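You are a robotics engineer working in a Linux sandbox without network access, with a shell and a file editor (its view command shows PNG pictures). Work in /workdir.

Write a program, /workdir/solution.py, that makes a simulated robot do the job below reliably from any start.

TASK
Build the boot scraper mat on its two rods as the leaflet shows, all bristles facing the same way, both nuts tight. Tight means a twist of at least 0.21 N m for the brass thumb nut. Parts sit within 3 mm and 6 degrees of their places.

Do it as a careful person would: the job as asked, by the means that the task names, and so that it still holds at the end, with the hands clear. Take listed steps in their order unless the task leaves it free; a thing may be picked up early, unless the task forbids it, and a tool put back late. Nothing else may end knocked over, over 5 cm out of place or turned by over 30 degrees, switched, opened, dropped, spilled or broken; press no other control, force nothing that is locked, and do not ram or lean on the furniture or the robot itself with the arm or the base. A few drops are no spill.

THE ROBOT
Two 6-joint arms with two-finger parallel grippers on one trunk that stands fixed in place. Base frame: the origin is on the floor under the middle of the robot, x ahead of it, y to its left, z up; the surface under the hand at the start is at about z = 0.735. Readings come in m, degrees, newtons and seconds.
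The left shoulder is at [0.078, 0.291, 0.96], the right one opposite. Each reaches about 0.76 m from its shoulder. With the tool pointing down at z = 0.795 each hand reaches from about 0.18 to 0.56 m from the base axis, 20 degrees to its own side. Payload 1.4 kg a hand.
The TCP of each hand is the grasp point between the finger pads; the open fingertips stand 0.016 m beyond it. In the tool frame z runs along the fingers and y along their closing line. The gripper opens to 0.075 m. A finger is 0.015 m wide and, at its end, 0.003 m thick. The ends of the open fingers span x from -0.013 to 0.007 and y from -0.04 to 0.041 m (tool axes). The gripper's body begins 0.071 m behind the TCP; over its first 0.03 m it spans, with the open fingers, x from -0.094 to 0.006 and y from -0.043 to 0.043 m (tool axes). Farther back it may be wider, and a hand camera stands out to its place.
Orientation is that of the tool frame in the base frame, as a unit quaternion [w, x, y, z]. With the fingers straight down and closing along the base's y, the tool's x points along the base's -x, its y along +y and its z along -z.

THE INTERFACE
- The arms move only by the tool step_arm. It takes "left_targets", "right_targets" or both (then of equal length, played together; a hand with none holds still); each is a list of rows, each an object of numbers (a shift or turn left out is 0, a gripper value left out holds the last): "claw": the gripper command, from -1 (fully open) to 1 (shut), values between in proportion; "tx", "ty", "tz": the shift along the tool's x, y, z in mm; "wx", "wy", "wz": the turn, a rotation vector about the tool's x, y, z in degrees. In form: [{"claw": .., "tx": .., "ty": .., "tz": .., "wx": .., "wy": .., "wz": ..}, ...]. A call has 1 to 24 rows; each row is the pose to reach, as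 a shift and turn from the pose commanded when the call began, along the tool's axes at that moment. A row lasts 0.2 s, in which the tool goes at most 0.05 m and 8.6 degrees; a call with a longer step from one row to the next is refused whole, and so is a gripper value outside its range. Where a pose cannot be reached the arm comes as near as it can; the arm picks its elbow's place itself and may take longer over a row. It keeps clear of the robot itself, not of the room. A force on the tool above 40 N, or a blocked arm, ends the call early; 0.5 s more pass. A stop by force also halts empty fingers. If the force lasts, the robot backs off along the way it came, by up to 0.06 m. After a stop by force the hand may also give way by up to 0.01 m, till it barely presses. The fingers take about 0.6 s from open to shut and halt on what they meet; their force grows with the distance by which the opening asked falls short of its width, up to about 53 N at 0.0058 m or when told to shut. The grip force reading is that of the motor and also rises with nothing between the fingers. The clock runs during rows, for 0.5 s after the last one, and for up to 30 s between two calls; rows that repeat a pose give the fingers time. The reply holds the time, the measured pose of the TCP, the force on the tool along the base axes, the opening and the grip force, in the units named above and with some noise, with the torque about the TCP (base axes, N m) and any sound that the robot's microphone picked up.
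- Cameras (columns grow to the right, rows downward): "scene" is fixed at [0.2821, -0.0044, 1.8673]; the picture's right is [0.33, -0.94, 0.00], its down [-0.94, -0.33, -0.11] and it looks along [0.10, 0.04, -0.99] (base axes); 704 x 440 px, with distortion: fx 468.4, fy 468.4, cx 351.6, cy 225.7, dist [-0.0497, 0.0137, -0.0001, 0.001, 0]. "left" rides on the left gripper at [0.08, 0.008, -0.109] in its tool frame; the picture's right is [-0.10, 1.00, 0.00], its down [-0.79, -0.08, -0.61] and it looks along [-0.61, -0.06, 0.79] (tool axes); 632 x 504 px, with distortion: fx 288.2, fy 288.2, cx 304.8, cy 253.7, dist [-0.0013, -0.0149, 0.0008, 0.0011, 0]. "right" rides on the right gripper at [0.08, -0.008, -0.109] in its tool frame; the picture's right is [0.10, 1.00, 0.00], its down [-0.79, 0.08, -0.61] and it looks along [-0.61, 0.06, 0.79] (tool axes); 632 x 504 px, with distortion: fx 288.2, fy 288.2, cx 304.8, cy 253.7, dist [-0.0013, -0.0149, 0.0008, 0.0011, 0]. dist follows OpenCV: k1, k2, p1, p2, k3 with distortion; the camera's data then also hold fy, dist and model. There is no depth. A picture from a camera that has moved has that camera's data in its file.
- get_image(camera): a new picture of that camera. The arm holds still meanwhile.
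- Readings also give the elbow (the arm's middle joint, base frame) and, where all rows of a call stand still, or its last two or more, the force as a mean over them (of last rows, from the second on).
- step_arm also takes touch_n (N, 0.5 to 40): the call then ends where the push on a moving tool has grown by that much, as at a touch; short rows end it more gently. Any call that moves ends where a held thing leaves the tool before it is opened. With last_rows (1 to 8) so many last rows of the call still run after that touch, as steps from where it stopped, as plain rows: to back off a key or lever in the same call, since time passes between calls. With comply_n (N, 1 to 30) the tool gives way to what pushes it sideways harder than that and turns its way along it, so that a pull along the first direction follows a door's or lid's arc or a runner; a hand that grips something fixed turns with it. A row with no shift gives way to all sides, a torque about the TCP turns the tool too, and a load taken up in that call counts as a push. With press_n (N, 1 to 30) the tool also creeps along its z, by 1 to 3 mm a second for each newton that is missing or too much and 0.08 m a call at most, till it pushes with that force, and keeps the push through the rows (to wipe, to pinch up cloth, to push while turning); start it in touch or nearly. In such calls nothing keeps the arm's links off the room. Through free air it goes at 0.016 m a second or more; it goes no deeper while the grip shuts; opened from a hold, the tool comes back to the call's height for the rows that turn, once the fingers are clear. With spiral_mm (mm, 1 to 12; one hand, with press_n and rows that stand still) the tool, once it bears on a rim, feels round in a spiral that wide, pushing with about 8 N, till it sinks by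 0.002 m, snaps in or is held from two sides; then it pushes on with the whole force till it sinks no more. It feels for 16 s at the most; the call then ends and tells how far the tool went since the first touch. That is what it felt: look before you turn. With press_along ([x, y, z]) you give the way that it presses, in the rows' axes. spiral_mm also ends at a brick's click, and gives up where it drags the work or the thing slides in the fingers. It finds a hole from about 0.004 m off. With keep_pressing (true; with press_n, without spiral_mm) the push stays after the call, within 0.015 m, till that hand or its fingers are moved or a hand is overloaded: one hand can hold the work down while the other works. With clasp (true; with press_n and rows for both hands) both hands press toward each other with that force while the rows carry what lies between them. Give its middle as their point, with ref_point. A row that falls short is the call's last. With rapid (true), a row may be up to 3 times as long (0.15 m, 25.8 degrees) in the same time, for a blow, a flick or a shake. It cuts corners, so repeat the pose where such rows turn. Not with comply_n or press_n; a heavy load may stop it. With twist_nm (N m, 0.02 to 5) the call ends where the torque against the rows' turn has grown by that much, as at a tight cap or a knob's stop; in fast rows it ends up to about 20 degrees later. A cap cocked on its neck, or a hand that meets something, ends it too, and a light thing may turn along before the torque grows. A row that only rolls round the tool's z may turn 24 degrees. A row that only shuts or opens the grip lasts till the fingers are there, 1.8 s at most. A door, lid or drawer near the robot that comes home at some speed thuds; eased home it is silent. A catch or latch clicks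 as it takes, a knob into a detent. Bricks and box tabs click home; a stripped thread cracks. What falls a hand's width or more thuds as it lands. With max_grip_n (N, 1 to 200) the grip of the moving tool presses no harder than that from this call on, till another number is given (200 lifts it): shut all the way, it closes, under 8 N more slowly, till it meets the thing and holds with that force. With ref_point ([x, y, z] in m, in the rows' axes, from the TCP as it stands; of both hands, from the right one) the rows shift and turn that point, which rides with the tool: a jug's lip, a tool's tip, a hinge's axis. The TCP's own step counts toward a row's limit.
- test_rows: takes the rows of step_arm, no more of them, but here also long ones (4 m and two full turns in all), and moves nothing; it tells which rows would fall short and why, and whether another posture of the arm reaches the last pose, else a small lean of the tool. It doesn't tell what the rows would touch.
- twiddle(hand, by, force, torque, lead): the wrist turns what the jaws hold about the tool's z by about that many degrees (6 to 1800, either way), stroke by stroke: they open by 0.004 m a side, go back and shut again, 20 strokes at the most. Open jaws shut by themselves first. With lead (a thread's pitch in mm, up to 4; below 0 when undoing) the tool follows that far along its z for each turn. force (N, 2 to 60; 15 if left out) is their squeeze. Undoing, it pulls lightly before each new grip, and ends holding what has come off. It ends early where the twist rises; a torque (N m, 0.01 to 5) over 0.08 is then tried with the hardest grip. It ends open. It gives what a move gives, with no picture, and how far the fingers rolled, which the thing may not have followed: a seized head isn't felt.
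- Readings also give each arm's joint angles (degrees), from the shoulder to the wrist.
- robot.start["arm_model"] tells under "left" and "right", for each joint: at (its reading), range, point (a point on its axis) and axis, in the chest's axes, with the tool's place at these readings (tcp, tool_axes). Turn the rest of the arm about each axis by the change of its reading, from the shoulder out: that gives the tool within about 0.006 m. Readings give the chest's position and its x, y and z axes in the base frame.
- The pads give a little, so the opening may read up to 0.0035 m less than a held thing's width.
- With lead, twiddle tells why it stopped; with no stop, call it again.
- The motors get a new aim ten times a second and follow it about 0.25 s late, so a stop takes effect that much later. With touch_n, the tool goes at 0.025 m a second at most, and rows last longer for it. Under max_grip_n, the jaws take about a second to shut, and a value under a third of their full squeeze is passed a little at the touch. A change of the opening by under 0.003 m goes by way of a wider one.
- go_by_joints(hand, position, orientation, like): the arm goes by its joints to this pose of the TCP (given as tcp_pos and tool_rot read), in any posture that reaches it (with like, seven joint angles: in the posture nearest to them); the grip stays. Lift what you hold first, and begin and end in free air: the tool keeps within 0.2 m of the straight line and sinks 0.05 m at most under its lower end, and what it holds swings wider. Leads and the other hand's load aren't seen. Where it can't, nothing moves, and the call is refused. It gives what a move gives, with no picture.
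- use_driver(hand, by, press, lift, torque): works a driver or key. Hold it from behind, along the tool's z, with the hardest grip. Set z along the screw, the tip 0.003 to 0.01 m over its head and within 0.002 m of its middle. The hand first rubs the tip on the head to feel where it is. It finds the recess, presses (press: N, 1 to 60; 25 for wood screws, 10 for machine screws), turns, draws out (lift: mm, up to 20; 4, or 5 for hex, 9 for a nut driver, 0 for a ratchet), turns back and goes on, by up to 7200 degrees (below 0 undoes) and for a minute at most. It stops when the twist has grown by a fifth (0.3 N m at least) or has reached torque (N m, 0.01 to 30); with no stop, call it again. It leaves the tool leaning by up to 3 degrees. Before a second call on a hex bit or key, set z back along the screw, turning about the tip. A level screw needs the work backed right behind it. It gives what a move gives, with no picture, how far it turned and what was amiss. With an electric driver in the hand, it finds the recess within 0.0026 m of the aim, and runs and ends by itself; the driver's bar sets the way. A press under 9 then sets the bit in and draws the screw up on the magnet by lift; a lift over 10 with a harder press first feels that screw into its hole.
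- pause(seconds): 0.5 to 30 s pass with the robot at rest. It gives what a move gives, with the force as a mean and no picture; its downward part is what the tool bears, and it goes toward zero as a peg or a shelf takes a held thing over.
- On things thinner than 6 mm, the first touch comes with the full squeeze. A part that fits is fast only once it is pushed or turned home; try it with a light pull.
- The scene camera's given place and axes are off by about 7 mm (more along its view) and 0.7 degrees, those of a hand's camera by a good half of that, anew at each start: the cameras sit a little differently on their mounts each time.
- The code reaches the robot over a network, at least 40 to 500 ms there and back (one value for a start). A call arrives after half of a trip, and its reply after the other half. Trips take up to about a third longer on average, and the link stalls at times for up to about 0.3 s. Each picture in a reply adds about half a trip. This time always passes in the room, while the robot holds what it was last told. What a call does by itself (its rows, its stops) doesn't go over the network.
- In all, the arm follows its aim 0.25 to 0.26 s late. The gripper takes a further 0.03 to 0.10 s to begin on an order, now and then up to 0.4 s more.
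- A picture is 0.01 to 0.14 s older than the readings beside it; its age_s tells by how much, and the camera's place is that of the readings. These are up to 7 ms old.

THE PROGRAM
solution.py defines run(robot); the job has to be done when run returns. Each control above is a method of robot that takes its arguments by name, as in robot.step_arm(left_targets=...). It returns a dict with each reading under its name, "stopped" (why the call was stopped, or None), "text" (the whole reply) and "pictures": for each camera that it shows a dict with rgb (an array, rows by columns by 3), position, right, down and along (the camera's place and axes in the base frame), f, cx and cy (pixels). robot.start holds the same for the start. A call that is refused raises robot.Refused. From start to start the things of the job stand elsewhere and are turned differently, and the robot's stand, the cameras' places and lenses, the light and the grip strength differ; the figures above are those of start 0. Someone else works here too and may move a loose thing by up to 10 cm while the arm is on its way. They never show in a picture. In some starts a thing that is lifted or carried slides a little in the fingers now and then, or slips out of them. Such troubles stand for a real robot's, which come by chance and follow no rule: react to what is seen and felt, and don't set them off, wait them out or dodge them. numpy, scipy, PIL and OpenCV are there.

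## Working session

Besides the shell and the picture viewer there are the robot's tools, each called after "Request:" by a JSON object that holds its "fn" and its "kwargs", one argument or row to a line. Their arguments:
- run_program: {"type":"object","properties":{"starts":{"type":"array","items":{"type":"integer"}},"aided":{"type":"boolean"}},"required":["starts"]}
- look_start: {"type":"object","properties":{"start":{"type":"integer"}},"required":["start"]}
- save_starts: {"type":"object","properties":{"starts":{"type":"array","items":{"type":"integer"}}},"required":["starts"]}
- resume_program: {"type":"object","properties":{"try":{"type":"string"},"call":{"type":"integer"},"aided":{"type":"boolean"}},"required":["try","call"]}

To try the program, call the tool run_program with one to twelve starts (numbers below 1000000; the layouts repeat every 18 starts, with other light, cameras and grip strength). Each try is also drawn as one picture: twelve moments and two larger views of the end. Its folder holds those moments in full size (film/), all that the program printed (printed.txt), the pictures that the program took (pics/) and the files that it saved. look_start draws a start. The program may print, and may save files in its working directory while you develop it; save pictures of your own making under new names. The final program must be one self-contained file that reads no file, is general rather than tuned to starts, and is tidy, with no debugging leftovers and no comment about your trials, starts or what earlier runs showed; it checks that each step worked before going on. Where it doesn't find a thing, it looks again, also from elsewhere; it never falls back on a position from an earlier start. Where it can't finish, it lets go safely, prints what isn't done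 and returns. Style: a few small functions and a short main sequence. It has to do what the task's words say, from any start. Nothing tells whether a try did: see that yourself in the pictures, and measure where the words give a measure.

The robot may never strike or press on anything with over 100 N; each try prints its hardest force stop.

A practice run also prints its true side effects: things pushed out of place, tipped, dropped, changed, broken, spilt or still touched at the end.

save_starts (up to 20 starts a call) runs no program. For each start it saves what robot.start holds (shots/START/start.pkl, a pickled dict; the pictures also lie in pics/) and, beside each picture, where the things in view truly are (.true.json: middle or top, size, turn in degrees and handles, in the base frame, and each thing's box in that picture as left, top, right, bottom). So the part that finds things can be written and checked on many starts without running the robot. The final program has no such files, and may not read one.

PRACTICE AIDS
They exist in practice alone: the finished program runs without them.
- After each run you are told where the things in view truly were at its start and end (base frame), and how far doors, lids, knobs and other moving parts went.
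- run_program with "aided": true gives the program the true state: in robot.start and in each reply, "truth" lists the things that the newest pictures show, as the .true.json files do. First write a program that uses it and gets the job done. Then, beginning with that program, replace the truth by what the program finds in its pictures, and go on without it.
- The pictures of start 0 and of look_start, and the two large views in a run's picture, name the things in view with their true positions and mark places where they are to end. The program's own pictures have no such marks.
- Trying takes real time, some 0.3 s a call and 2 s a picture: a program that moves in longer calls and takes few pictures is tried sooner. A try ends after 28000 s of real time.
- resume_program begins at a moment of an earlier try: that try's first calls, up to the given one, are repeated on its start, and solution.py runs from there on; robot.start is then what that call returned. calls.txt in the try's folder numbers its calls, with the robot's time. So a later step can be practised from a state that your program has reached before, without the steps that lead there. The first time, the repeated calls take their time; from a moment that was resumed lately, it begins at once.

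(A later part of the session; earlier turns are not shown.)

```bash
cd /workdir; cat src/d_parts.py src/e_arm.py
```

```text
# ---------------------------------------------------------------- the parts

Kind = namedtuple('Kind', 'name count shape height width long waist bite sink caught release')

HOLE = 0.0045
SLAT = Kind('slat', 3, [BASE] + [Round((0, y, 0.0174), HOLE, 0, '') for y in (ROD_Y, -ROD_Y)], 0.018, 0.036, True, 0.011, 0.008, 0.016, 0.007, 0.025)
BAR = Kind('bristle bar', 3, [Box((0.0047, 0, 0.011), (0.0133, 0.1346, 0.0109), 'light'),
                              Box((-0.018, 0, 0.0108), (0.0094, 0.1313, 0.0085), 'coir')]
           + [Round((0, y, 0.0219), HOLE, 0, '') for y in (ROD_Y, -ROD_Y)], 0.022, 0.046, True, 0.012, 0.009, 0.018, 0.007, 0.029)
SPACER = Kind('spacer', 8, [Round((0, 0, 0.0078), 0.01175, 0.0074, 'black'), Round((0, 0, 0.0155), HOLE, 0, '')],
              0.016, 0.024, False, 0.0095, 0.007, 0.012, 0.006, 0.04)
WASHER = Kind('washer', 2, [Round((0, 0, 0.001), 0.01175, 0.001, 'any'), Round((0, 0, 0.002), 0.0043, 0, '')],
              0.002, 0.024, False, 0.001, 0.006, 0.007, 0.004, 0.04)
NUT = Kind('nut', 2, [Round((0, 0, 0.0096), 0.0145, 0.005, 'brass'), Round((0, 0, 0.0023), 0.008, 0.0023, 'brass'),
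                      Round((0, 0, 0.015), 0.0038, 0, '')], 0.015, 0.0295, False, 0.01, 0.0065, 0.012, 0.002, 0.046)
KINDS = (BAR, SLAT, SPACER, NUT, WASHER)
CRADLE = [BASE] + RAILS + STOPS


class Part:
    """A part, with its pose: the origin is under its middle, a long part lies along y, bristles to -x."""

    def __init__(self, kind, pose):
        self.kind, self.pose, self.placed = kind, pose, False

    def blocks(self):
        return blocks_of(self.kind.shape, self.pose)

    def balls(self):
        """Balls that fill it, in its own frame."""
        if self.kind.long:
            middle = 0.018 - self.kind.width / 2
            return np.vstack([beads((middle + x, -0.125, self.kind.height / 2), (middle + x, 0.125, self.kind.height / 2),
                                    self.kind.height / 2, 14) for x in np.array([-0.5, 0.5]) * (self.kind.width - self.kind.height)])
        radius = min(self.kind.height / 2, 0.006)
        rim = place(turn(2, np.arange(0, 360, 45)), np.array([[self.kind.width / 2 - radius, 0, self.kind.height / 2]]))[:, 0]
        return np.c_[rim, np.full(8, radius)]


def ground_under(point):
    """The height of what lies under a point: a peg, the board or the table."""
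    if min(norm(point[:2] - peg.middle[:2]) for peg in PEGS) < 0.008:
        return 0.012
    return 0.0 if (abs(point[:2] - BOARD.middle[:2]) < BOARD.half[:2]).all() else TABLE_Z


def resting(kind, pose, bias=0.0):
    """The pose with which a part lies at that place; a long one may tip over the board's edge, the sooner for bias."""
    level = shift(*pose[:2, 3]) @ turn(2, heading(pose))
    if not kind.long:
        return shift(z=ground_under(pose[:3, 3])) @ level
    middle, half = kind.shape[0][:2]
    sole = np.array(list(product(np.linspace(-half[0], half[0], 5), np.linspace(-half[1], half[1], 28), [0])))
    ground = [ground_under(point) for point in place(level @ shift(middle[0]), sole)]
    height, across, along = linprog([1, bias, 0], -np.c_[np.ones(len(sole)), sole[:, :2]], np.negative(ground), bounds=(None, None)).x
    return level @ shift(middle[0], 0, height) @ turn(1, -np.degrees(across)) @ turn(0, np.degrees(along)) @ shift(-middle[0])


def fit_lying(views, kind, guess):
    """Fits a part that lies within about a centimetre of the guess; a washer's guess is its peg."""
    if kind is WASHER:
        return refine(views, kind.shape, guess, doubt(0.0008, 0.0004, 1, 0))
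    rough = np.diag([0.008, 0.008, 0.003, 1.5, 3, 3]) if kind.long else doubt(0.008, 0.001, 1, 0)
    fine = np.diag([0.004, 0.004, 0.001, 0.7, 2, 2]) if kind.long else doubt(0.004, 0.0005, 0.5, 0)
    fits = []
    for bias in (-0.006, 0.006, 0, 0):
        if len(fits) < 2 or max(fit.support for fit in fits) < 0.65:
            pose = search(views, kind.shape, resting(kind, guess, bias), rough, (5, 3, 2), 0.3 * len(fits), 150)
            fits.append(refine(views, kind.shape, resting(kind, pose, bias), fine, pose))
    return max(fits, key=lambda fit: fit.merit)


def best_views(views, kind, pose, count):
    """The views that show most of a part."""
    def worth(view):
        edge, pixel = view.edges(kind.shape, pose)
        return (edge.weight / pixel).sum() * (1 + unit(view.eye - pose[:3, 3])[2])
    return sorted(views, key=worth, reverse=True)[:count]


def find_parts(views, kind, count, known):
    """Finds up to count parts of a kind that lie about, apart from the known parts."""
    yaws = np.arange(0, 360 if kind is BAR else 180, 5) if kind.long else [0]
    guesses = [shift(*peg.middle) for peg in PEGS] if kind is WASHER else likely_places(top_view(views), kind.shape, yaws, count + 3)
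    taken = blocks_of(CRADLE) + [block for part in known for block in part.blocks()]
    fits = [fit_lying(best_views(views, kind, resting(kind, guess), 4), kind, resting(kind, guess)) for guess in guesses]
    parts = []
    for fit in sorted(fits, key=lambda fit: -fit.merit):
        part = Part(kind, fit.pose)
        clear = gap_to_blocks(place_balls(part.pose, part.balls()), taken) > -0.45 * min(kind.height, 0.012)
        DEBUG(kind.name, round(fit.merit, 2), round(fit.contrast, 2), round(fit.support, 2), fit.shown.round(), clear, STEP(part.pose))
        if fit.merit > 0.25 and fit.shown.sum() > 20 and clear and len(parts) < count:
            parts.append(part)
            taken += part.blocks()
    return parts


# ---------------------------------------------------------------- moving an arm

ROW_KEYS = ('tx', 'ty', 'tz', 'wx', 'wy', 'wz')
FRICTION = np.array([0.2, 0.4, 0.48, 0.35, 0.4, 0.27])
NOTHING = np.zeros((0, 4))


def paced(waypoints, metres, degrees):
    """Joint angles along a path, so close that the tool goes and turns no more than given between them."""
    rows = []
    for start, end in zip(waypoints, waypoints[1:]):
        fine = np.linspace(start, end, 41)
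        tools = link_frames(fine)[-1]
        steps = to_step(inv(tools[:-1]) @ tools[1:])
        cost = np.max([norm(steps[:, :3], axis=1) / metres, norm(steps[:, 3:], axis=1) / degrees,
                       abs(np.diff(fine, axis=0)).max(1) / (1.3 * degrees)], axis=0) + 1e-9
        cost = np.r_[0, np.cumsum(cost)]
        shares = np.interp(np.linspace(0, cost[-1], int(cost[-1]) + 2)[1:], cost, np.linspace(0, 1, 41))
        rows.extend(start + np.outer(shares, end - start))
    return np.array(rows)


def between(start, end, count):
    """Poses on the straight way from start to end."""
    return start @ to_pose(np.outer(np.linspace(0, 1, count), to_step(inv(start) @ end)))


class Arm:
    """One arm. Joint angles are true ones, apart from those named read and aim."""

    def __init__(self, robot, name):
        self.robot, self.name, self.model = robot, name, Model(name, robot.start)
        self.other = self.white = self.view = self.load = self.hold = self.width = None
        self.claw, self.sag = -1.0, np.zeros(6)
        self.note(robot.start)
        self.aim = self.read

    def note(self, reply):
        self.read = solve_joints(inv(self.model.foot) @ read_pose(reply, self.name))
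        self.opening = reply[self.name + '_grip_width']
        self.reply = reply
        if self.load:
            self.load.pose = self.tool @ self.hold

    @property
    def joints(self):
        return self.read + self.model.error(self.read)

    @property
    def tool(self):
        return self.model.tool(self.joints)

    def balls(self, joints=None, opening=None, cargo=None):
        """The balls that fill the links, and those that fill the hand with its cargo."""
        frames = [self.model.stand @ frame for frame in link_frames(self.joints if joints is None else joints)]
        hand = hand_balls(self.opening if opening is None else opening)
        hand = hand if cargo is None else np.vstack([hand, cargo])
        links = np.concatenate([place_balls(frames[k], balls) for k, balls in LINK_BALLS.items()], -2)
        return links, place_balls(frames[-1], hand)

    def cargo(self):
        """The balls of what it holds, in the tool's frame."""
        return place_balls(self.hold, self.load.balls()) if self.load else NOTHING

    def send(self, aims, **options):
        """Plays rows, given as joint angles to be read; tells why the arm stopped early, if it did."""
        for first in range(0, len(aims), 24):
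            batch = aims[first:first + 24]
            steps = to_step(inv(link_frames(self.aim)[-1]) @ link_frames(batch)[-1]) * [1000, 1000, 1000, 1, 1, 1]
            rows = [dict(zip(ROW_KEYS, step), claw=self.claw) for step in steps.tolist()]
            reply = self.robot.step_arm(**{self.name + '_targets': rows}, **options)
            self.note(reply)
            self.other.note(reply)
            self.aim = self.read if reply['stopped'] else batch[-1]
            TRACE(self, batch, options, reply)
            if self.load and self.opening < self.width - 0.008:
                part, self.load = self.load, None
                raise Lost(f'a {part.kind.name} slipped out of the {self.name} hand')
            if reply['stopped']:
                return reply['stopped']
        return None

    def follow(self, waypoints, metres=0.035, degrees=6.5, **options):
        """Goes by the joints through the waypoints, aiming ahead of each joint by the angle that its friction takes."""
        waypoints = np.atleast_2d(waypoints)
        if np.isnan(waypoints).any():
            raise Failed(f'the {self.name} arm does not reach that far')
        reads = np.vstack([self.read, paced([self.read, *self.model.reading(waypoints)], metres, degrees)])
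        if abs(reads[-1] - reads[-2]).max() > 1.5:
            reads = np.vstack([reads[:-1], reads[-2] + np.outer([0.6, 0.9, 1], reads[-1] - reads[-2])])
        aims, behind = [self.aim], self.read
        for read in reads[1:]:
            behind = np.clip(behind, read - 0.08, read + 0.08)
            aims.append(read + self.sag + FRICTION * (read - behind) / 0.08)
        return self.send(paced(aims, 0.048, 8.3), **options)

    def settle(self, waypoints, within=0.0015, **options):
        """Goes to a place in free air and corrects until the fingers are within that distance of it."""
        goal = np.atleast_2d(waypoints)[-1]
        spots = np.vstack([np.zeros((1, 4)), self.cargo()])[:, :3]
        for _ in range(8):
            stopped = self.follow(waypoints, **options)
            if stopped:
                return stopped
            self.sag, waypoints = self.sag + (0.3 if self.load and self.load.kind.long else 0.1) * (goal - self.joints), goal
            miss = (place(self.tool, spots) - place(self.model.tool(goal), spots)) * [1, 1, 0.5]
            DEBUG('   settle', (abs(miss).max(0) * [1e3, 1e3, 2e3]).round(1), (self.joints - goal).round(2))
            if norm(miss, axis=1).max() < within:
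                break
        return None

    def way_to(self, tool, start=None):
        """The joint angles along the straight way to a tool pose."""
        start = self.tool if start is None else start
        return self.model.solve(between(start, tool, int(norm((tool - start)[:3, 3]) / 0.015) + 3)[1:])

    def open(self, opening, **options):
        self.claw = float(np.clip(1 - 2 * opening / FULL_OPENING, -1, 1))
        self.send(np.array([self.aim]), **options)
```

```bash
cd /workdir; cat src/f_cell.py src/g_survey.py src/h_pick.py
```

```text
# ---------------------------------------------------------------- the cell: both arms and what stands round them

FIXTURE = [BOARD] + CRADLE + RODS
FURNITURE = [Box((0, 0, TABLE_Z - 0.2), (1, 1.5, 0.2), ''), Box((0.455, 0, 0), (0.3, 1.5, 0.05), ''),
             Box((0.475, 0, 0), (0.3, 1.5, 0.26), '')]
ROBOT = [Box((0.045, 0, 0.868), (0.12, 0.46, 0.028), ''), Box((-0.04, 0, 1.0), (0.08, 0.07, 1.0), '')]
ROBOT_BALLS = np.array([[0.06, y, 0.925, 0.055] for y in (0.3, -0.3)])
PARKED = np.array([35, -25, 15, 75, 0, 0])


def stack_to(height, margin=0.0):
    """The room that the stack takes up to that height."""
    return Box((-0.005, 0, height / 2), (0.023 + margin, 0.135 + margin, height / 2), '')


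def thinned(count, most):
    """Some ranks below count: all of the first ones, ever fewer of the later ones."""
    return np.unique(np.geomspace(1, count, most).astype(int)) - 1 if count else []


class Cell:
    def __init__(self, robot):
        self.robot, self.parts = robot, []
        self.arms = left, right = Arm(robot, 'left'), Arm(robot, 'right')
        left.other, right.other = right, left
        self.keep_out = [Box((0, 0, 0), (1.5, 1.5, ROD_TOP + 0.02), '')]

    def loose(self, kind):
        return [part for part in self.parts if part.kind is kind and not part.placed]

    def part_blocks(self, *without):
        held = [arm.load for arm in self.arms]
        return [block for part in self.parts if part not in without and part not in held for block in part.blocks()]

    def gaps(self, arm, joints, opening=None, cargo=None, without=(), alone=False):
        """For each set of joint angles, the least distance from the arm and its cargo to anything else."""
        links, hand = arm.balls(joints, opening, arm.cargo() if cargo is None else cargo)
        room = blocks_of(FIXTURE + PEGS + FURNITURE) + blocks_of(ROBOT, arm.model.base) + self.part_blocks(*without)
        whole = np.concatenate([links, hand], -2)
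        own = np.minimum(gap_to_balls(hand, links[:, :7]), gap_to_balls(hand, place_balls(arm.model.base, ROBOT_BALLS)))
        gaps = np.min([gap_to_blocks(whole, room), gap_to_blocks(hand, blocks_of(self.keep_out)), own - 0.005], axis=0)
        if not alone:
            gaps = np.minimum(gaps, gap_to_balls(whole, np.vstack(arm.other.balls(cargo=arm.other.cargo()))) - 0.012)
        ahead = place(inv(arm.model.stand), links[:, -1, :3])
        folded = (ahead[:, :2] * np.c_[np.cos(np.radians(joints[:, 0])), np.sin(np.radians(joints[:, 0]))]).sum(1) < 0.08
        return np.where(folded, -1, gaps)

    def route(self, arm, goal, margin=0.018, **options):
        """Waypoints by which the arm gets to the goal clear of everything, or None."""
        ends = np.array([arm.joints, goal])
        end_gaps = self.gaps(arm, ends, **options)

        def free(start, end):
            joints = np.linspace(start, end, int(abs(end - start).max() / 2.5) + 2)
            relaxed = (end_gaps - 0.001 + 0.0008 * abs(joints[:, None] - ends).max(2)).min(1)
            return (self.gaps(arm, joints, **options) >= np.minimum(margin, relaxed)).all()

        if free(*ends):
            return ends[1:]
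        nodes = ends[0] + RNG.uniform(-0.1, 1.1, (400, 1)) * (ends[1] - ends[0]) + RNG.normal(0, 1, (400, 6)) * RNG.uniform(5, 40, (400, 1))
        nodes = nodes[arm.model.room(nodes) > 4]
        nodes = np.vstack([ends, nodes[self.gaps(arm, nodes, **options) > margin][:120]])
        cost = 8 + norm((nodes[:, None] - nodes) * [1.3, 1.3, 1, 0.7, 0.7, 0.5], axis=2) ** 1.1
        checked = set()
        for _ in range(200):
            before = dijkstra(cost, indices=1, return_predecessors=True)[1]
            if before[0] < 0:
                break
            path = [0]
            while path[-1] != 1:
                path.append(before[path[-1]])
            for edge in zip(path, path[1:]):
                if edge not in checked and not free(*nodes[list(edge)]):
                    cost[edge] = cost[edge[::-1]] = 0
                    break
                checked.add(edge)
            else:
                return nodes[path[1:]]
        return None

    def travel(self, arm, goal, settle=False, **options):
        """Takes the arm to the goal, parking the other one if that is in the way."""
        path = self.route(arm, goal, **options) if self.gaps(arm, goal[None], **options) >= self.gaps(
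            arm, goal[None], alone=True, **options).clip(max=0.012) else None
        if path is None and not arm.other.load:
            self.park(arm.other)
            path = self.route(arm, goal, **options)
        if path is None:
            raise Failed(f'no free way for the {arm.name} arm')
        arm.sag = np.zeros(6)
        stopped = arm.settle(path, 0.003) if settle else arm.follow(path)
        if stopped:
            raise Failed(f'the {arm.name} arm was stopped: {stopped}')

    def make_room(self, arm, joints):
        """Parks the other arm if it would be near the arm at any of these joint angles."""
        if gap_to_balls(np.concatenate(arm.balls(joints, cargo=arm.cargo()), -2), np.vstack(arm.other.balls())).min() < 0.03:
            self.park(arm.other)

    def park(self, arm):
        goal = PARKED * [arm.model.side, 1, 1, 1, 1, 1]
        path = self.route(arm, goal) if abs(arm.joints - goal).max() > 8 else None
        if path is not None:
            arm.follow(path)

    # ------------------------------------------------------------ looking

    def landmarks(self):
        return FIXTURE + [body._replace(middle=part.pose[:3, 3] + body.middle)
                          for part in self.parts if part.placed for body in part.kind.shape if body.half]

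    def screens(self, *without):
        """What may hide a part from a camera, apart from the arms."""
        return blocks_of(CRADLE + RODS) + [block for part in self.parts if part not in without for block in part.blocks()]

    def snap(self, arm):
        """A view from the arm's camera, posed as the arm's model expects it."""
        picture = self.robot.get_image(camera=arm.name)['pictures'][arm.name]
        read = solve_joints(inv(arm.model.foot) @ given_pose(picture) @ inv(arm.model.given_lens))
        arm.view = self.view_of(arm, picture, read, arm.other.joints, arm.other.opening, arm.opening)
        return arm.view

    def view_of(self, arm, picture, read, other_joints, other_opening, opening):
        own = np.vstack(arm.balls(read + arm.model.error(read), opening))
        other = np.vstack(arm.other.balls(other_joints, other_opening)) + [0, 0, 0, 0.0005]
        pose, spread, _ = arm.model.expect(read)
        view = View(picture, pose, arm.white, np.vstack([own, other]), blocks_of(ROBOT, arm.model.base))
        return view.but(spread=spread, taken=(arm, picture, read, other_joints, other_opening, opening))

    def fix(self, view, learn=True):
        """The view with its camera's pose corrected by the fixture's edges in it."""
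        arm, _, read = view.taken[:3]
        screened = view.behind([block for part in self.parts if not part.placed for block in part.blocks()]).but(spread=EXACT)
        widths, attempts = ((8, 5, 3, 2), 10) if len(arm.model.sightings) < 5 else ((3, 2), 2)
        fit = locate([screened], self.landmarks(), np.eye(4), view.spread, widths, attempts)
        DEBUG('fix', arm.name, round(fit.support, 2), round(fit.contrast, 2), fit.shown.round(), STEP(fit.pose), 'sd', (norm(fit.spread, axis=1) * MM).round(1))
        SHOW('fix', [screened], self.landmarks(), fit.pose) if fit.support < 0.6 else None
        if fit.support > 0.6 and learn:
            arm.model.learn(read, view.pose, fit)
            view = self.view_of(*view.taken).but(pose=view.pose)
        return view.corrected(fit, 0.0003) if fit.support > 0.5 else view

    def look(self, arm):
        return self.fix(self.snap(arm))

    def viewpoints(self, arm, target, near, far):
        """Joint angles that bring the target into the open half of the picture, and the cameras' poses there."""
        count = 8000
        tools = pointing(RNG.uniform(-120, 120, count), RNG.uniform(-30, 70, count)) @ turn(2, RNG.uniform(-100, 100, count))
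        spots = unit(RNG.uniform((-0.45, -0.55, 1), (0.45, -0.25, 1), (count, 3))) * RNG.uniform(near, far, (count, 1))
        tools[:, :3, 3] = target - (tools[:, :3, :3] @ place(arm.model.mount, spots)[..., None])[..., 0]
        joints = arm.model.solve(tools)
        usable = arm.model.room(joints) > 7
        return joints[usable], tools[usable] @ arm.model.mount

    def first_free(self, arm, joints, merits, margin):
        """The best of the joint angles that are clear of everything, or None."""
        ranked = joints[np.argsort(-merits)[:900]]
        for first in range(0, len(ranked), 100):
            free = ranked[first:first + 100][self.gaps(arm, ranked[first:first + 100]) > margin]
            if len(free):
                return free[0]
        return None

    def look_down(self, arm, target, near=0.3, far=0.48):
        """A view of the target from as steeply above as may be, in a posture unlike the earlier ones."""
        joints, cameras = self.viewpoints(arm, target, near, far)
        earlier = np.array([sighting.read for sighting in arm.model.sightings] + [arm.read])
        merits = unit(cameras[:, :3, 3] - target)[:, 2] + 0.003 * norm(joints[:, None] - earlier, axis=2).min(1).clip(max=60)
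        goal = self.first_free(arm, joints, merits - 0.001 * norm(joints - arm.joints, axis=1), 0.025)
        if goal is None:
            return []
        self.travel(arm, goal)
        return [self.look(arm)]


# ---------------------------------------------------------------- getting to know the place

def find_fixture(cell, arm):
    """Looks for the base slat in its cradle, and gives the arm's model its first sighting."""
    home, found = arm.joints, []
    for swing in (0, -15, 20, -30, 40):
        arm.follow(home + [swing * arm.model.side, 0, 0, 0, 0, 0])
        view = cell.snap(arm)
        spread, view.spread = view.spread, EXACT
        for guess, attempts in zip(likely_places(top_view([view]), CRADLE, np.arange(-12, 13, 3), 3), (20, 4, 4)):
            fit = locate([view], FIXTURE, guess, spread, (14, 8, 4, 2), attempts, narrowed(spread, doubt(0.008, 0.014, 10, 4)))
            DEBUG('fixture', arm.name, round(fit.support, 2), round(fit.contrast, 2), fit.shown.round(), STEP(fit.pose))
            found.append((fit.merit * min(fit.shown[0] / 150, 1), fit, view))
            if found[-1][0] > 0.45:
                break
        merit, fit, view = max(found, key=lambda entry: entry[0], default=(0, None, None))
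        if merit > 0.45:
            break
    if merit < 0.3:
        raise Failed('the base slat with its rods was not found')
    SHOW('first', [view], FIXTURE, fit.pose)
    arm.model.fixture = arm.model.fixture @ shift(*fit.pose[:2, 3])
    arm.model.learn(view.taken[2], view.pose, fit)
    arm.white = view.corrected(fit, 0).board_colour()
    return view


def survey_targets(side):
    return np.array([(0, 0, 0.05), (-0.15, 0.12 * side, 0), (0.06, 0.1 * side, 0), (0, -0.05 * side, 0.1),
                     (-0.05, 0.33 * side, 0), (-0.04, 0.48 * side, 0)])


def calibrate(cell):
    """Lifts the hands, learns where both arms truly are, and gives the views taken meanwhile."""
    for arm in cell.arms:
        arm.follow(arm.joints + [0, -10, 0, 0, 0, 0])
    views = [find_fixture(cell, arm) for arm in cell.arms]
    for arm in cell.arms:
        cell.park(arm.other)
        for target in survey_targets(arm.model.side):
            views += cell.look_down(arm, target)
        arm.model.learn_mount([view.picture for view in views if view.taken[0] is arm])
    cell.keep_out = []
    return [cell.fix(cell.view_of(*view.taken), learn=False) for view in views]


def take_stock(cell, views):
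    """Replaces the loose parts by those that the views show."""
    cell.parts = [part for part in cell.parts if part.placed or part in (arm.load for arm in cell.arms)]
    for kind in KINDS:
        screened = [view.behind(cell.screens()) for view in views]
        cell.parts += find_parts(screened, kind, kind.count - sum(part.kind is kind for part in cell.parts), cell.parts)


# ---------------------------------------------------------------- picking up and putting down

Grasp = namedtuple('Grasp', 'merit arm part grip opening')

PAD_REAR = np.array([(0.007, 0, 0.016), (0.007, 0, -0.02)])
PAD_FRONT = np.array([(0.007, 0, 0.016), (-0.004, 0, 0.016), (-0.02, 0, 0), (-0.039, 0, -0.02)])
ABOVE, HOVER = 0.075, 0.035
YAWS = np.arange(-180, 180, 10)
BACK = shift(z=-0.055)
HARD = 200


def pinch(kind, lean):
    """The tool in the frame of a part that it holds from above, by the part's waist."""
    tool = pointing(0, lean)
    edges = [place(tool, edge) for edge in (PAD_REAR, PAD_FRONT)]
    height = edges[0][0, 2] + kind.bite
    return shift(-np.mean([np.interp(height, edge[:, 2], edge[:, 0]) for edge in edges]), 0, kind.waist - height) @ tool


def top_grips(kind, leans=(0, 15, 30)):
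    """Tool poses, in the part's frame, for taking it from above: a round one from any side, a long one beside its middle."""
    if kind.long:
        return np.array([shift(0.018 - kind.width / 2, y) @ turn(2, yaw) @ pinch(kind, lean)
                         for y in (-0.1, -0.08, -0.06, 0.06, 0.08, 0.1) for yaw in (90, -90) for lean in leans])
    return np.array([turn(2, YAWS) @ pinch(kind, lean) for lean in leans]).reshape(-1, 4, 4)


def reach_merit(cell, arm, tools, heights, **options):
    """For each tool pose, raised by each of the heights: the least gap, capped by the joints' room; below 0 if out of reach."""
    merits = np.full(len(tools), 0.06)
    for height in heights:
        joints = arm.model.solve(shift(z=height) @ tools)
        room = arm.model.room(joints)
        merits[room < 5] = -1
        alive = merits > 0
        if alive.any():
            gaps = cell.gaps(arm, joints[alive], alone=True, **options)
            merits[alive] = np.minimum(merits[alive], np.minimum(gaps, room[alive] / 2000))
    return merits


def rate_grips(cell, arm, part, grips):
    """The grasps of a lying part that the arm can make with these grips, the best first."""
    grasps = []
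    for play, penalty in ((0.018, 0), (0.01, 0.003)):
        opening = part.kind.width + play
        merits = reach_merit(cell, arm, part.pose @ grips, (0.005, 0.025, 0.05, ABOVE), opening=opening, cargo=NOTHING, without=[part])
        grasps += [Grasp(min(merit, 0.007) + 0.1 * merit - penalty, arm, part, grip, opening)
                   for merit, grip in zip(merits, grips) if merit > 0.002]
        if len(grasps) > 3:
            break
    return sorted(grasps, key=lambda grasp: -grasp.merit)


def all_grasps(cell, parts, **options):
    grasps = [grasp for arm, part in product(cell.arms, parts) for grasp in rate_grips(cell, arm, part, top_grips(part.kind, **options))]
    return sorted(grasps, key=lambda grasp: -grasp.merit)


def seeming_pose(cell, arm, part):
    """Where a lying part seems to be from the arm that hovers over it."""
    view = cell.snap(arm).behind(cell.screens(part)).but(spread=EXACT)
    VIEWS('lying', [view], part.kind.name, part.pose)
    spread = np.diag([0.002, 0.002, 0.0015, 0.7, 1, 0.7]) if part.kind.long else doubt(0.0018, 0.0015, 0.7, 0)
    fit = locate([view], part.kind.shape, part.pose, spread, (5, 3, 2), 4)
    DEBUG('lying', part.kind.name, round(fit.contrast, 2), round(fit.support, 2), fit.shown, STEP(inv(part.pose) @ fit.pose))
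    SHOW('lying', [view], part.kind.shape, fit.pose, 0.15 if part.kind.long else 0.04)
    if fit.shown[0] < 8:
        return part.pose
    if fit.support < 0.4 or fit.contrast < 0.15 or norm((fit.pose - part.pose)[:3, 3]) > 0.009:
        raise Lost(f'a {part.kind.name} is not where it was')
    return fit.pose


def close_on(arm, part, width, force=HARD):
    """Shuts the fingers on a part and tells whether they hold it."""
    arm.open(0, max_grip_n=force)
    DEBUG('closed', part.kind.name, arm.opening, arm.reply[arm.name + '_grasp_force'])
    if not width - 0.006 < arm.opening < width + 0.003:
        return False
    arm.load, arm.hold, arm.width = part, inv(arm.tool) @ part.pose, arm.opening
    return True


def withdraw(arm, opening, step=BACK):
    """Lets go and moves the hand away by a step along its own axes."""
    arm.load, arm.sag = None, np.zeros(6)
    arm.open(opening, max_grip_n=HARD)
    arm.follow(arm.way_to(arm.tool @ step), metres=0.012)


def upward(arm, height=ABOVE):
    """The step, along the tool's axes, that lifts the hand."""
    return inv(arm.tool) @ shift(z=height) @ arm.tool


def pick(cell, grasp):
    _, arm, part, grip, opening = grasp
    DEBUG('pick', arm.name, part.kind.name, round(grasp.merit * 1e3, 1), STEP(part.pose), 'tool z', (part.pose @ grip)[:3, 2].round(2), opening)
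    arm.open(opening)
    above = arm.model.solve(shift(z=ABOVE) @ part.pose @ grip)
    cell.make_room(arm, np.array([above, arm.model.solve(part.pose @ grip)]))
    cell.travel(arm, above)
    arm.settle(arm.way_to(shift(z=HOVER) @ part.pose @ grip), 0.003)
    part.pose = seeming_pose(cell, arm, part)
    stopped = arm.settle(arm.way_to(part.pose @ grip), 0.002, metres=0.01)
    DEBUG('at grasp', STEP(inv(part.pose @ grip) @ arm.tool), 'dz', ((arm.tool - part.pose @ grip)[2, 3] * 1e3).round(1))
    if stopped or not close_on(arm, part, part.kind.width):
        withdraw(arm, opening, upward(arm))
        raise Lost(f'a {part.kind.name} was not grasped')
    arm.hold = shift(y=-(arm.hold @ grip)[1, 3]) @ arm.hold
    arm.follow(arm.way_to(arm.tool @ upward(arm)), metres=0.015)


def free_spots(cell, arm, part, grip):
    """Poses on the board, clear of everything, at which the arm can put a part down with this grip; the handiest first."""
    count = 4000
    poses = turn(2, RNG.uniform(-180, 180, count))
    poses[:, :2, 3] = RNG.uniform((-0.2, -0.4), (0.12, 0.4), (count, 2))
    balls = place_balls(poses, part.balls())
    on_board = (abs(balls[..., :2] - BOARD.middle[:2]) < np.subtract(BOARD.half[:2], 0.018)).all((1, 2))
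    gaps = gap_to_blocks(balls, cell.screens(part) + blocks_of(PEGS + [stack_to(ROD_TOP, 0.035)]))
    costs = norm(poses[:, :2, 3] - (-0.11, 0), axis=1) - 5 * np.minimum(gaps, 0.04)
    poses = poses[[k for k in np.argsort(costs) if on_board[k] and gaps[k] > 0.015][:600]]
    if not len(poses):
        return poses
    merits = reach_merit(cell, arm, poses @ grip, (0.005, 0.03, ABOVE), opening=part.kind.width + 0.018, cargo=NOTHING, without=[part])
    return poses[merits > 0.005]


def put_down(cell, arm, pose):
    """Stands the part in the arm's hand at that pose."""
    part, tool = arm.load, pose @ inv(arm.hold)
    above = arm.model.solve(shift(z=ABOVE) @ tool)
    cell.make_room(arm, np.array([above, arm.model.solve(tool)]))
    cell.travel(arm, above)
    arm.settle(arm.way_to(shift(z=0.02) @ tool), 0.003)
    arm.follow(arm.way_to(shift(z=-0.003) @ tool), metres=0.007)
    DEBUG('put down', STEP(pose), STEP(inv(pose) @ part.pose))
    part.pose, arm.load = resting(part.kind, part.pose), None
    withdraw(arm, part.kind.width + 0.018, upward(arm))


def relocate(cell, parts, suits):
    """Moves one of the parts to a free spot that suits; tells whether there was a way to."""
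    grasps = all_grasps(cell, parts)
    for grasp in grasps[:1] + [grasps[k] for k in RNG.permutation(len(grasps))[:5]]:
        spots = free_spots(cell, grasp.arm, grasp.part, grasp.grip)
        for rank in thinned(len(spots), 15):
            if suits(Part(grasp.part.kind, spots[rank])):
                pick(cell, grasp)
                put_down(cell, grasp.arm, spots[rank])
                return True
    return False


def rescue_small_parts(cell, height):
    """Moves away the small parts that could not be taken any more once the stack has that height."""
    def can_take(part, top, **options):
        cell.keep_out = [stack_to(top)]
        grasps = all_grasps(cell, [part], **options)
        cell.keep_out = []
        return grasps and grasps[0].merit > 0.004

    for part in cell.loose(SPACER) + cell.loose(NUT):
        if (abs(part.pose[:2, 3]) < (0.13, 0.25)).all() and not can_take(part, height):
            relocate(cell, [part], lambda moved: can_take(moved, ROD_TOP, leans=[40]))
```

```bash
cd /workdir; cat src/i_thread.py src/j_long.py src/k_nut.py src/m_main.py
```

```text
# ---------------------------------------------------------------- onto the rods

OVER_TIP = 0.007
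TIPS = [Round((0, rod.middle[1], ROD_TOP - 0.0205), ROD_RADIUS, 0.02, 'any') for rod in RODS]


def over_rod(seat, height=OVER_TIP):
    return shift(*seat[:2, 3], ROD_TOP + height)


def holes(kind):
    return np.array([(0, ROD_Y, 0), (0, -ROD_Y, 0)]) * kind.long


def looseness(kind, reach):
    """How far a part's pose may be off if its points may be off by reach."""
    return np.diag([reach, reach * (1 + kind.long), reach, (1200 - 700 * kind.long) * reach, 1200 * reach, 500 * reach * kind.long + 1e-6])


def lowest_heights(cell, arm, kind, seat, grips):
    """For each grip: how near to its seat the hand can bring a part from over the rods; infinity if not even onto them."""
    top = ROD_TOP - seat[2, 3]
    options = dict(opening=kind.release, cargo=NOTHING)
    heights = np.full(len(grips), np.inf)
    going = np.flatnonzero(reach_merit(cell, arm, seat @ grips, (top + 0.035, top + 0.015), **options) > 0.003)
    for height in np.linspace(top - kind.sink, 0, int(top / 0.008) + 1):
        for step in (np.eye(4), BACK):
            merits = reach_merit(cell, arm, seat @ grips[going] @ step, [height], **options) if len(going) else np.zeros(0)
            going = going[merits > (0.005 if height < top - kind.sink else 0)]
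        heights[going] = height
    return heights


def rod_costs(cell, arm, kind, seat, grips):
    """How awkward it is to put a part on the rods with each grip: by the way left to slide, and by a cramped arm."""
    joints = arm.model.solve(over_rod(seat) @ grips)
    costs = 0.3 * lowest_heights(cell, arm, kind, seat, grips) + 0.0002 * abs(joints[:, 4])
    return np.nan_to_num(costs + 0.004 * np.maximum(16 - arm.model.room(joints), 0), nan=np.inf, posinf=np.inf)


def watch(cell, arm, part, pose, helper=None):
    """Puts the arm's camera where it best tells a part's pose, alone or along with a helper's view."""
    joints, cameras = cell.viewpoints(arm, pose[:3, 3], 0.15 + 0.05 * part.kind.long, 0.4)
    joints, cameras = np.vstack([arm.joints, joints[:1200]]), np.vstack([[arm.tool @ arm.model.mount], cameras[:1200]])
    free = np.flatnonzero(cell.gaps(arm, joints) > 0.022)[:120]
    other, loose, landmarks = np.vstack(arm.other.balls()), looseness(part.kind, 0.004), cell.landmarks()[-12:] + RODS

    def left(view):
        aim = view.behind(blocks_of(part.kind.shape, pose) + cell.part_blocks(part)).foresee(landmarks, np.eye(4), doubt(0.001, 0.001, 0.15, 0.15))
        return widened(view.behind(cell.screens(part)).foresee(part.kind.shape, pose, loose), carried(pose, aim))

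    known, costs = loose if helper is None else left(helper), []
    for k in free:
        alone = left(arm.view.but(pose=cameras[k], balls=np.vstack([other, arm.balls(joints[k])[1]])))
        both, alone = (norm(spread, axis=1) @ [1, 1, 0.3, 3e-4, 3e-4, 1.6e-3] for spread in (narrowed(alone, known), alone))
        costs.append((both + 0.3 * alone) * (1 + 0.001 * norm(joints[k] - arm.joints)))
    for k in free[np.argsort(costs)[:8]]:
        path = cell.route(arm, joints[k])
        if path is not None:
            DEBUG('watch', arm.name, len(free), k, round(costs[list(free).index(k)] * 1e3, 2), (cameras[k, :3, 3] - pose[:3, 3]).round(2), joints[k].round())
            return arm.follow(path) if k else None
    raise Failed(f'the {arm.name} arm has no place to watch from')


def look_at_rods(cell, arm):
    """A view whose camera is placed by the ends of the rods, as far as they show."""
    view = cell.look(arm)
    screened = view.behind([block for part in cell.parts for block in part.blocks()]).but(spread=EXACT)
    fit = refine([screened], TIPS, np.eye(4), view.spread, spans=(2, 1.5))
    DEBUG('rods', round(fit.support, 2), fit.shown, STEP(fit.pose))
    return view.corrected(fit, 0.0001) if fit.support > 0.5 else view


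def measure_held(cell, arm, reach, look=look_at_rods):
    """Finds the held part with both cameras, within about reach of where it should be, and notes how it is held."""
    part = arm.load
    views = [look(cell, eye).behind(cell.screens(part)) for eye in (arm, arm.other)]
    part.pose = arm.tool @ arm.hold
    VIEWS('held', views, part.kind.name, part.pose)
    for reach, widths in ((reach, (3, 2)), (0.008, (8, 5, 3, 2))):
        fit = locate(views, part.kind.shape, part.pose, looseness(part.kind, reach), widths, 5)
        DEBUG('held', part.kind.name, round(fit.contrast, 2), (fit.met / (fit.shown + 1)).round(2), fit.shown.round(), STEP(inv(part.pose) @ fit.pose),
              'sd', (norm(fit.spread, axis=1) * MM).round(1), 'tilt', np.degrees(fit.pose[:2, 2]).round(1))
        SHOW('held', views, part.kind.shape, fit.pose, 0.16 if part.kind.long else 0.04)
        if fit.support > 0.45 and (fit.met > 0.35 * fit.shown - 2).all():
            part.pose, arm.hold = fit.pose, inv(arm.tool) @ fit.pose
            return
    raise Failed(f'the {part.kind.name} is not seen in the hand')


def upright(part, pose):
    """That pose, turned as the part is if that does not matter."""
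    return pose if part.kind.long else pose @ turn(2, heading(part.pose))


def offset_from(part, goal):
    """How far the mouths of a part's holes are from those of the goal pose, across the rods."""
    return norm((place(part.pose, holes(part.kind)) - place(goal, holes(part.kind)))[:, :2], axis=1).max()


def line_up(cell, arm, seat):
    """Brings the held part right over the rods' ends, as both cameras see it."""
    part = arm.load
    for attempt in range(6):
        measure_held(cell, arm, 0.0015 if attempt else 0.003)
        goal = upright(part, over_rod(seat))
        DEBUG('offset', round(offset_from(part, goal) * 1e3, 1), STEP(inv(goal) @ part.pose))
        level = abs(part.pose[2, :2]).max() < 0.035 and abs(part.pose[2, 3] - goal[2, 3]) < 0.004
        if attempt and level and offset_from(part, goal) < 0.001 + 0.00015 * attempt:
            break
        arm.settle(arm.way_to(goal @ inv(arm.hold))[-1], 0.001)
    return goal


def dip(arm, goal, depth):
    """Lowers the held part to that depth below the rods' ends.

    It begins with the shoulder alone: at this height that is straight down, and the other joints stay put."""
    radius = norm((inv(arm.model.stand) @ arm.load.pose)[:2, 3]) - 0.02
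    entered = arm.joints + [0, np.degrees((arm.load.pose[2, 3] - ROD_TOP + 0.004) / radius), 0, 0, 0, 0]
    arm.follow([entered, arm.way_to(shift(z=-OVER_TIP - depth) @ goal @ inv(arm.hold))[-1]], metres=0.003)


def thread(cell, arm, seat, yaw):
    """Carries the held part over the rods, turned by yaw, and dips it onto them until it is seen to be on."""
    part = arm.load
    cell.travel(arm, arm.model.solve(over_rod(seat, 0.025) @ turn(2, yaw) @ inv(arm.hold)), settle=True)
    watch(cell, arm.other, part, over_rod(seat, 0.015) @ turn(2, yaw), cell.snap(arm))
    for _ in range(4):
        goal = line_up(cell, arm, seat)
        dip(arm, goal, part.kind.sink + 0.003 * (not part.kind.long))
        measure_held(cell, arm, 0.002)
        DEBUG('dipped', STEP(inv(upright(part, over_rod(seat, 0))) @ part.pose))
        if place(part.pose, holes(part.kind))[:, 2].max() < ROD_TOP - part.kind.caught and offset_from(part, goal) < 0.003:
            return
        arm.settle(arm.way_to(goal @ inv(arm.hold)), 0.003)
    raise Failed(f'the {part.kind.name} does not go onto its rod')


def slide_down(cell, arm, seat):
    """Lowers a part on the rods as far as the hand can follow, and lets go.

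    A long part rides loose between the fingers meanwhile, since it would lock on the rods in a firm grip."""
    part, kind = arm.load, arm.load.kind
    seat, grip = upright(part, seat), inv(arm.hold)
    start = part.pose[2, 3] - seat[2, 3]
    height = min(lowest_heights(cell, arm, kind, seat, grip[None])[0], start)
    way = arm.way_to(shift(z=height) @ seat @ grip, shift(z=start) @ seat @ grip)
    cell.make_room(arm, np.vstack([way, arm.model.solve(shift(z=height) @ seat @ grip @ BACK)]))
    if kind.long:
        arm.open(kind.release)
    if start - height > 0.004:
        arm.follow(way, metres=0.008, touch_n=5)
    DEBUG('lowered', round(height, 3), STEP(inv(seat) @ part.pose))
    withdraw(arm, kind.release)
    part.pose = seat


def find_on_rods(cell, arm, part, seat):
    """Looks for a released part on its rods, first on its seat, then all the way up, and tells if it is seated."""
    kind, views = part.kind, []
    spread = np.diag([0.0007, 0.0007, 0.0015, 1, 1, 0.3 * kind.long + 1e-6])
    for eye, heights in ((arm, [0]), (arm.other, np.arange(0, ROD_TOP - seat[2, 3], 0.004))):
        watch(cell, eye, part, seat)
        views.append(cell.look(eye).behind(cell.screens(part)))
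        VIEWS('seated', views, kind.name, seat)
        fit = max((locate(views, kind.shape, shift(z=height) @ seat, spread, (3, 2), 2) for height in heights), key=lambda fit: fit.merit)
        DEBUG('seated', kind.name, round(fit.contrast, 2), (fit.met / (fit.shown + 1)).round(2), fit.shown.round(), STEP(inv(seat) @ fit.pose))
        SHOW('seated', views, kind.shape, fit.pose, 0.16 if kind.long else 0.04)
        part.pose, found = fit.pose, fit.support > 0.5 and fit.merit > 0.15
        if found and place(fit.pose, holes(kind))[:, 2].max() < seat[2, 3] + 0.0022:
            return True
    if not found:
        raise Lost(f'the {kind.name} is not seen on its rod')
    return False


def press_down(cell, part, seat):
    """Pushes on the higher end of a long part that sticks on the rods, with the shut fingers."""
    end = np.sign(part.pose[2, 1])
    pokes = np.array([shift(0, end * y, part.kind.height) @ pointing(yaw, lean) @ shift(-0.004, 0, -FINGERTIP)
                      for y in (0.06, 0.04) for lean in (60, 45, 75) for yaw in range(-60, 61, 20)])
    travel = part.pose[2, 3] - seat[2, 3]
    arm, poke, merit = max(((arm, *pair) for arm in cell.arms for pair in zip(pokes, reach_merit(
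        cell, arm, seat @ pokes, (travel + 0.02, travel, max(travel - 0.015, 0)), opening=0, cargo=NOTHING, without=[part]))), key=lambda entry: entry[2])
    if merit < 0.003:
        raise Failed(f'the {part.kind.name} sticks on the rods, out of reach')
    arm.open(0, max_grip_n=20)
    cell.travel(arm, arm.model.solve(shift(z=travel + 0.025) @ seat @ poke))
    arm.follow(arm.way_to(shift(z=max(travel - 0.04, -0.015)) @ seat @ poke), metres=0.008, touch_n=12)
    withdraw(arm, 0, upward(arm, 0.03) @ BACK)


# ---------------------------------------------------------------- long parts: from above into a level hand

MEETING_OPENING = 0.055
MEETING_HAND = hand_balls(MEETING_OPENING)


def side_grips(cell, arm, kind, seat):
    """The grips from the front, one finger on top and one below, that get a long part onto the rods, with their costs."""
    grips = np.array([shift(0.002, 0, kind.height / 2) @ pointing(yaw, 90) @ turn(2, roll) @ shift(z=-0.011)
                      for yaw in range(-40, 41, 5) for roll in (90, -90)])
    grips = grips[gap_to_blocks(place_balls(grips, MEETING_HAND), blocks_of(kind.shape)) > 0.008]
    costs = rod_costs(cell, arm, kind, seat, grips) + 0.012 * abs(grips[:, 1, 2])
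    return [(cost, grip) for cost, grip in zip(costs, grips) if np.isfinite(cost)]


def meeting_poses(cell, giver, part, top, side):
    """Poses in which a long part can pass from a grip from above to the other hand's grip from the front, the best first."""
    taker, count = giver.other, 12000
    poses = turn(2, RNG.uniform(-180, 180, count)) @ turn(1, RNG.normal(15, 30, count)) @ turn(0, RNG.normal(0, 25, count))
    poses[:, :3, 3] = place(giver.model.base, RNG.uniform((0.22, -0.25, 0.82), (0.52, 0.25, 1.1), (count, 3)))
    rooms = np.full(count, 20.0)
    for (arm, grip), step in product(((taker, side), (giver, top)), (np.eye(4), BACK)):
        rooms = np.minimum(rooms, arm.model.room(arm.model.solve(poses @ grip @ step)))
        poses, rooms = poses[rooms > 8], rooms[rooms > 8]
    merits = rooms / 200 - poses[:, 2, 3] + 0.3 * poses[:, 2, 2] - 0.3 * norm(poses[:, :2, 3] - part.pose[:2, 3], axis=1)
    poses, cargo = poses[np.argsort(-merits)[:150]], place_balls(inv(top), part.balls())
    for arm, tool, load in ((giver, top, cargo), (giver, top @ BACK, NOTHING), (taker, side, NOTHING), (taker, side @ BACK, NOTHING)):
        if len(poses):
            poses = poses[cell.gaps(arm, arm.model.solve(poses @ tool), MEETING_OPENING, load, [part], alone=True) > 0.02]

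    def apart(pose):
        links, hand = giver.balls(giver.model.solve(pose @ top), MEETING_OPENING, cargo)
        other_links, other_hand = taker.balls(taker.model.solve(pose @ side), MEETING_OPENING)
        return min(gap_to_balls(links, np.vstack([other_links, other_hand])), gap_to_balls(hand, other_links))

    return [pose for pose in poses[:40] if apart(pose) > 0.028]


def plan_meeting(cell, grasps, sides, choice_of=1):
    """The best grasp from above that can be passed on, the part's half turn, the other hand's grip and the meeting's poses."""
    choices = []
    for grasp in grasps:
        for (cost, side), flip in product(sides[grasp.arm.other], (0,) if grasp.part.kind is BAR else (0, 180)):
            top = turn(2, flip) @ grasp.grip
            apart = gap_to_balls(*(place_balls(grip, MEETING_HAND) for grip in (top, side)))
            if apart > 0.016:
                choices.append((cost - 8 * grasp.merit + 0.6 * abs(top[1, 3]) - 2 * min(apart, 0.028), grasp, flip, side))
    choices.sort(key=lambda choice: choice[0])
    for rank in thinned(len(choices), 60):
        _, grasp, flip, side = choices[rank]
        poses = meeting_poses(cell, grasp.arm, grasp.part, turn(2, flip) @ grasp.grip, side)
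        if len(poses) >= choice_of:
            return grasp, flip, side, poses
    return None


def long_planner(cell, kind, seat):
    """A function that gives the best grasp among some long parts for getting one to that seat, or None."""
    sides = {arm: side_grips(cell, arm, kind, seat) for arm in cell.arms}
    return lambda parts: (plan_meeting(cell, all_grasps(cell, parts), sides, 6) or [None])[0]


def hand_over(cell, giver, seat):
    """Passes a long part that is held from above to the other hand."""
    taker, part = giver.other, giver.load
    plan = plan_meeting(cell, [Grasp(0, giver, part, inv(giver.hold), 0)], {taker: side_grips(cell, taker, part.kind, seat)})
    if plan is None:
        raise Failed(f'the {part.kind.name} cannot be passed to the other hand')
    _, flip, side, poses = plan
    DEBUG('meeting', giver.name, STEP(inv(giver.hold)), flip, STEP(side), len(poses), STEP(poses[0]))
    giver.hold = giver.hold @ turn(2, flip)
    cell.travel(giver, giver.model.solve(poses[0] @ inv(giver.hold)))
    taker.open(MEETING_OPENING)
    cell.travel(taker, taker.model.solve(part.pose @ side @ BACK), settle=True)
    measure_held(cell, giver, 0.003, Cell.look)
    stopped = taker.follow(taker.way_to(part.pose @ side), metres=0.01)
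    DEBUG('at side', STEP(inv(part.pose @ side) @ taker.tool))
    if stopped or not close_on(taker, part, part.kind.height):
        withdraw(taker, MEETING_OPENING)
        raise Failed(f'the other hand did not get hold of the {part.kind.name}')
    withdraw(giver, part.kind.width + 0.025)


# ---------------------------------------------------------------- the nuts

PITCH, FIRST_BITE = 0.00125, 0.0045
SNUG, TIGHT = 0.15, 0.4
LIGHT = 14


def stroke_yaws(cell, arm, seat, grip):
    """The longest clockwise run of turns through which the arm can take a nut on its rod with this grip."""
    yaws = YAWS[::-1]
    free = reach_merit(cell, arm, seat @ turn(2, yaws) @ grip, (0.002, 0.02, 0.045), opening=NUT.release, cargo=NOTHING,
                       without=[part for part in cell.parts if part.kind is NUT and not part.placed]) > 0.0045
    runs = np.split(yaws[free], np.flatnonzero(np.diff(yaws[free]) != -10) + 1)
    run = max(runs, key=len)
    spare = max(len(run) - 13, 0)
    return run[spare // 2:][:13]


def twist(arm, seat):
    """The torque with which the nut resists the hand, about its rod."""
    force, moment = (np.array(arm.reply[arm.name + reading]) for reading in ('_contact_force', '_moment'))
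    return (moment + np.cross(arm.tool[:3, 3] - seat[:3, 3], force))[2]


def screw_down(cell, arm, seat):
    """Turns the nut down its rod stroke by stroke, with a light grip, then tightens it with a hard one."""
    nut, grip = arm.load, inv(arm.hold)
    yaws = stroke_yaws(cell, arm, seat, grip)
    DEBUG('strokes', yaws, STEP(grip))

    def way(turns, depth):
        return arm.model.solve(over_rod(seat, -depth) @ turn(2, turns) @ grip)

    cell.make_room(arm, way(yaws, FIRST_BITE))
    turned = 0
    while turned < 3000:
        depth = min(FIRST_BITE + PITCH * turned / 360, ROD_TOP - seat[2, 3])
        if turned:
            arm.load = None
            arm.open(NUT.release)
            arm.follow(way([yaw for yaw in yaws[::-1] if yaw > heading(nut.pose) - 5], depth), degrees=8)
            nut.pose = over_rod(seat, -depth) @ turn(2, yaws[0])
            if not close_on(arm, nut, NUT.width, HARD if snug else LIGHT):
                withdraw(arm, NUT.release, upward(arm, 0.04))
                raise Lost('the nut has left its rod')
        if turned and snug:
            for yaw in np.arange(yaws[0], yaws[-1], -2.0):
                arm.follow(way(yaw, depth))
                DEBUG('tighten', yaw, round(heading(nut.pose), 1), round(twist(arm, seat), 2))
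                if twist(arm, seat) > TIGHT:
                    arm.follow(way(yaw + 4, depth))
                    return withdraw(arm, NUT.release, upward(arm, 0.04))
        else:
            arm.follow(way(yaws, depth + 0.007 * (turned < 300)), degrees=5, twist_nm=0.2)
        turned += max(yaws[0] - heading(nut.pose), 10)
        snug = twist(arm, seat) > SNUG or arm.reply['stopped']
        DEBUG('stroke', round(turned), round(twist(arm, seat), 2), STEP(inv(over_rod(seat, -depth)) @ nut.pose))
    withdraw(arm, NUT.release, upward(arm, 0.04))
    raise Failed('the nut does not get tight')


# ---------------------------------------------------------------- the job

LAYERS = (BAR, SPACER, SLAT, SPACER, BAR, SPACER, SLAT, SPACER, BAR, SLAT, WASHER, NUT)
ROD_LEANS = (30, 36, 42)


def seats():
    """The leaflet's steps: each part's kind and the pose in which it is to end."""
    height = BASE_TOP
    for kind in LAYERS:
        for y in (0,) if kind.long else (ROD_Y, -ROD_Y):
            yield kind, shift(0, y, height)
        height += kind.height


def best_yaw(cell, arm, kind, seat, grip):
    """The turn with which a round part best goes onto its rod in this grip, and its cost."""
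    if kind is NUT:
        yaws = stroke_yaws(cell, arm, seat, grip)
        return (yaws[0], 0.5 / len(yaws)) if len(yaws) > 5 else (0, np.inf)
    costs = rod_costs(cell, arm, kind, seat, turn(2, YAWS) @ grip)
    return YAWS[costs.argmin()], costs.min()


def round_planner(cell, kind, seat):
    """A function that gives the best grasp among some round parts for getting one to that seat, or None.

    Parts behind the stack and near it go first."""
    costs = {(arm, lean): best_yaw(cell, arm, kind, seat, pinch(kind, lean))[1] for arm, lean in product(cell.arms, ROD_LEANS)}

    def plan(parts):
        choices = [(cost - 12 * grasp.merit - 0.2 * part.pose[0, 3], grasp)
                   for (arm, lean), cost in costs.items() if np.isfinite(cost)
                   for part in parts for grasp in rate_grips(cell, arm, part, top_grips(kind, [lean]))[:1]]
        return min(choices, key=lambda choice: choice[0], default=(0, None))[1]
    return plan


def fetch(cell, kind, seat):
    """Picks up a part for that seat, after laying it elsewhere if it lies badly, and tells which arm has it."""
    if not cell.loose(kind):
        raise Lost(f'no {kind.name} is seen')
    if kind.long:
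        rescue_small_parts(cell, seat[2, 3] + kind.height + SPACER.height)
    plan = (long_planner if kind.long else round_planner)(cell, kind, seat)
    grasp = plan(cell.loose(kind))
    if grasp is None and relocate(cell, cell.loose(kind), lambda moved: plan([moved])):
        grasp = plan(cell.loose(kind))
    if grasp is None:
        raise Lost(f'no {kind.name} can be taken')
    pick(cell, grasp)
    return grasp.arm


def mount(cell, kind, seat):
    """Gets a part of that kind onto that seat."""
    arm = next((arm for arm in cell.arms if arm.load), None) or fetch(cell, kind, seat)
    part, yaw = arm.load, 0
    if not kind.long:
        arm.hold = arm.hold @ turn(2, np.degrees(np.arctan2(-arm.hold[1, 0], arm.hold[1, 1])))
        yaw = best_yaw(cell, arm, kind, seat, inv(arm.hold))[0]
    elif abs(arm.hold[1, 2]) < 0.7:
        hand_over(cell, arm, seat)
        arm = arm.other
    thread(cell, arm, seat, yaw)
    CHECKPOINT(cell, 'threaded')
    (screw_down if kind is NUT else slide_down)(cell, arm, seat)
    part.pose = seat
    for _ in range(4):
        if find_on_rods(cell, arm, part, seat):
            part.pose, part.placed = seat, True
            return
        if kind.long:
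            press_down(cell, part, seat)
    raise Failed(f'the {kind.name} does not come down to its place')
```

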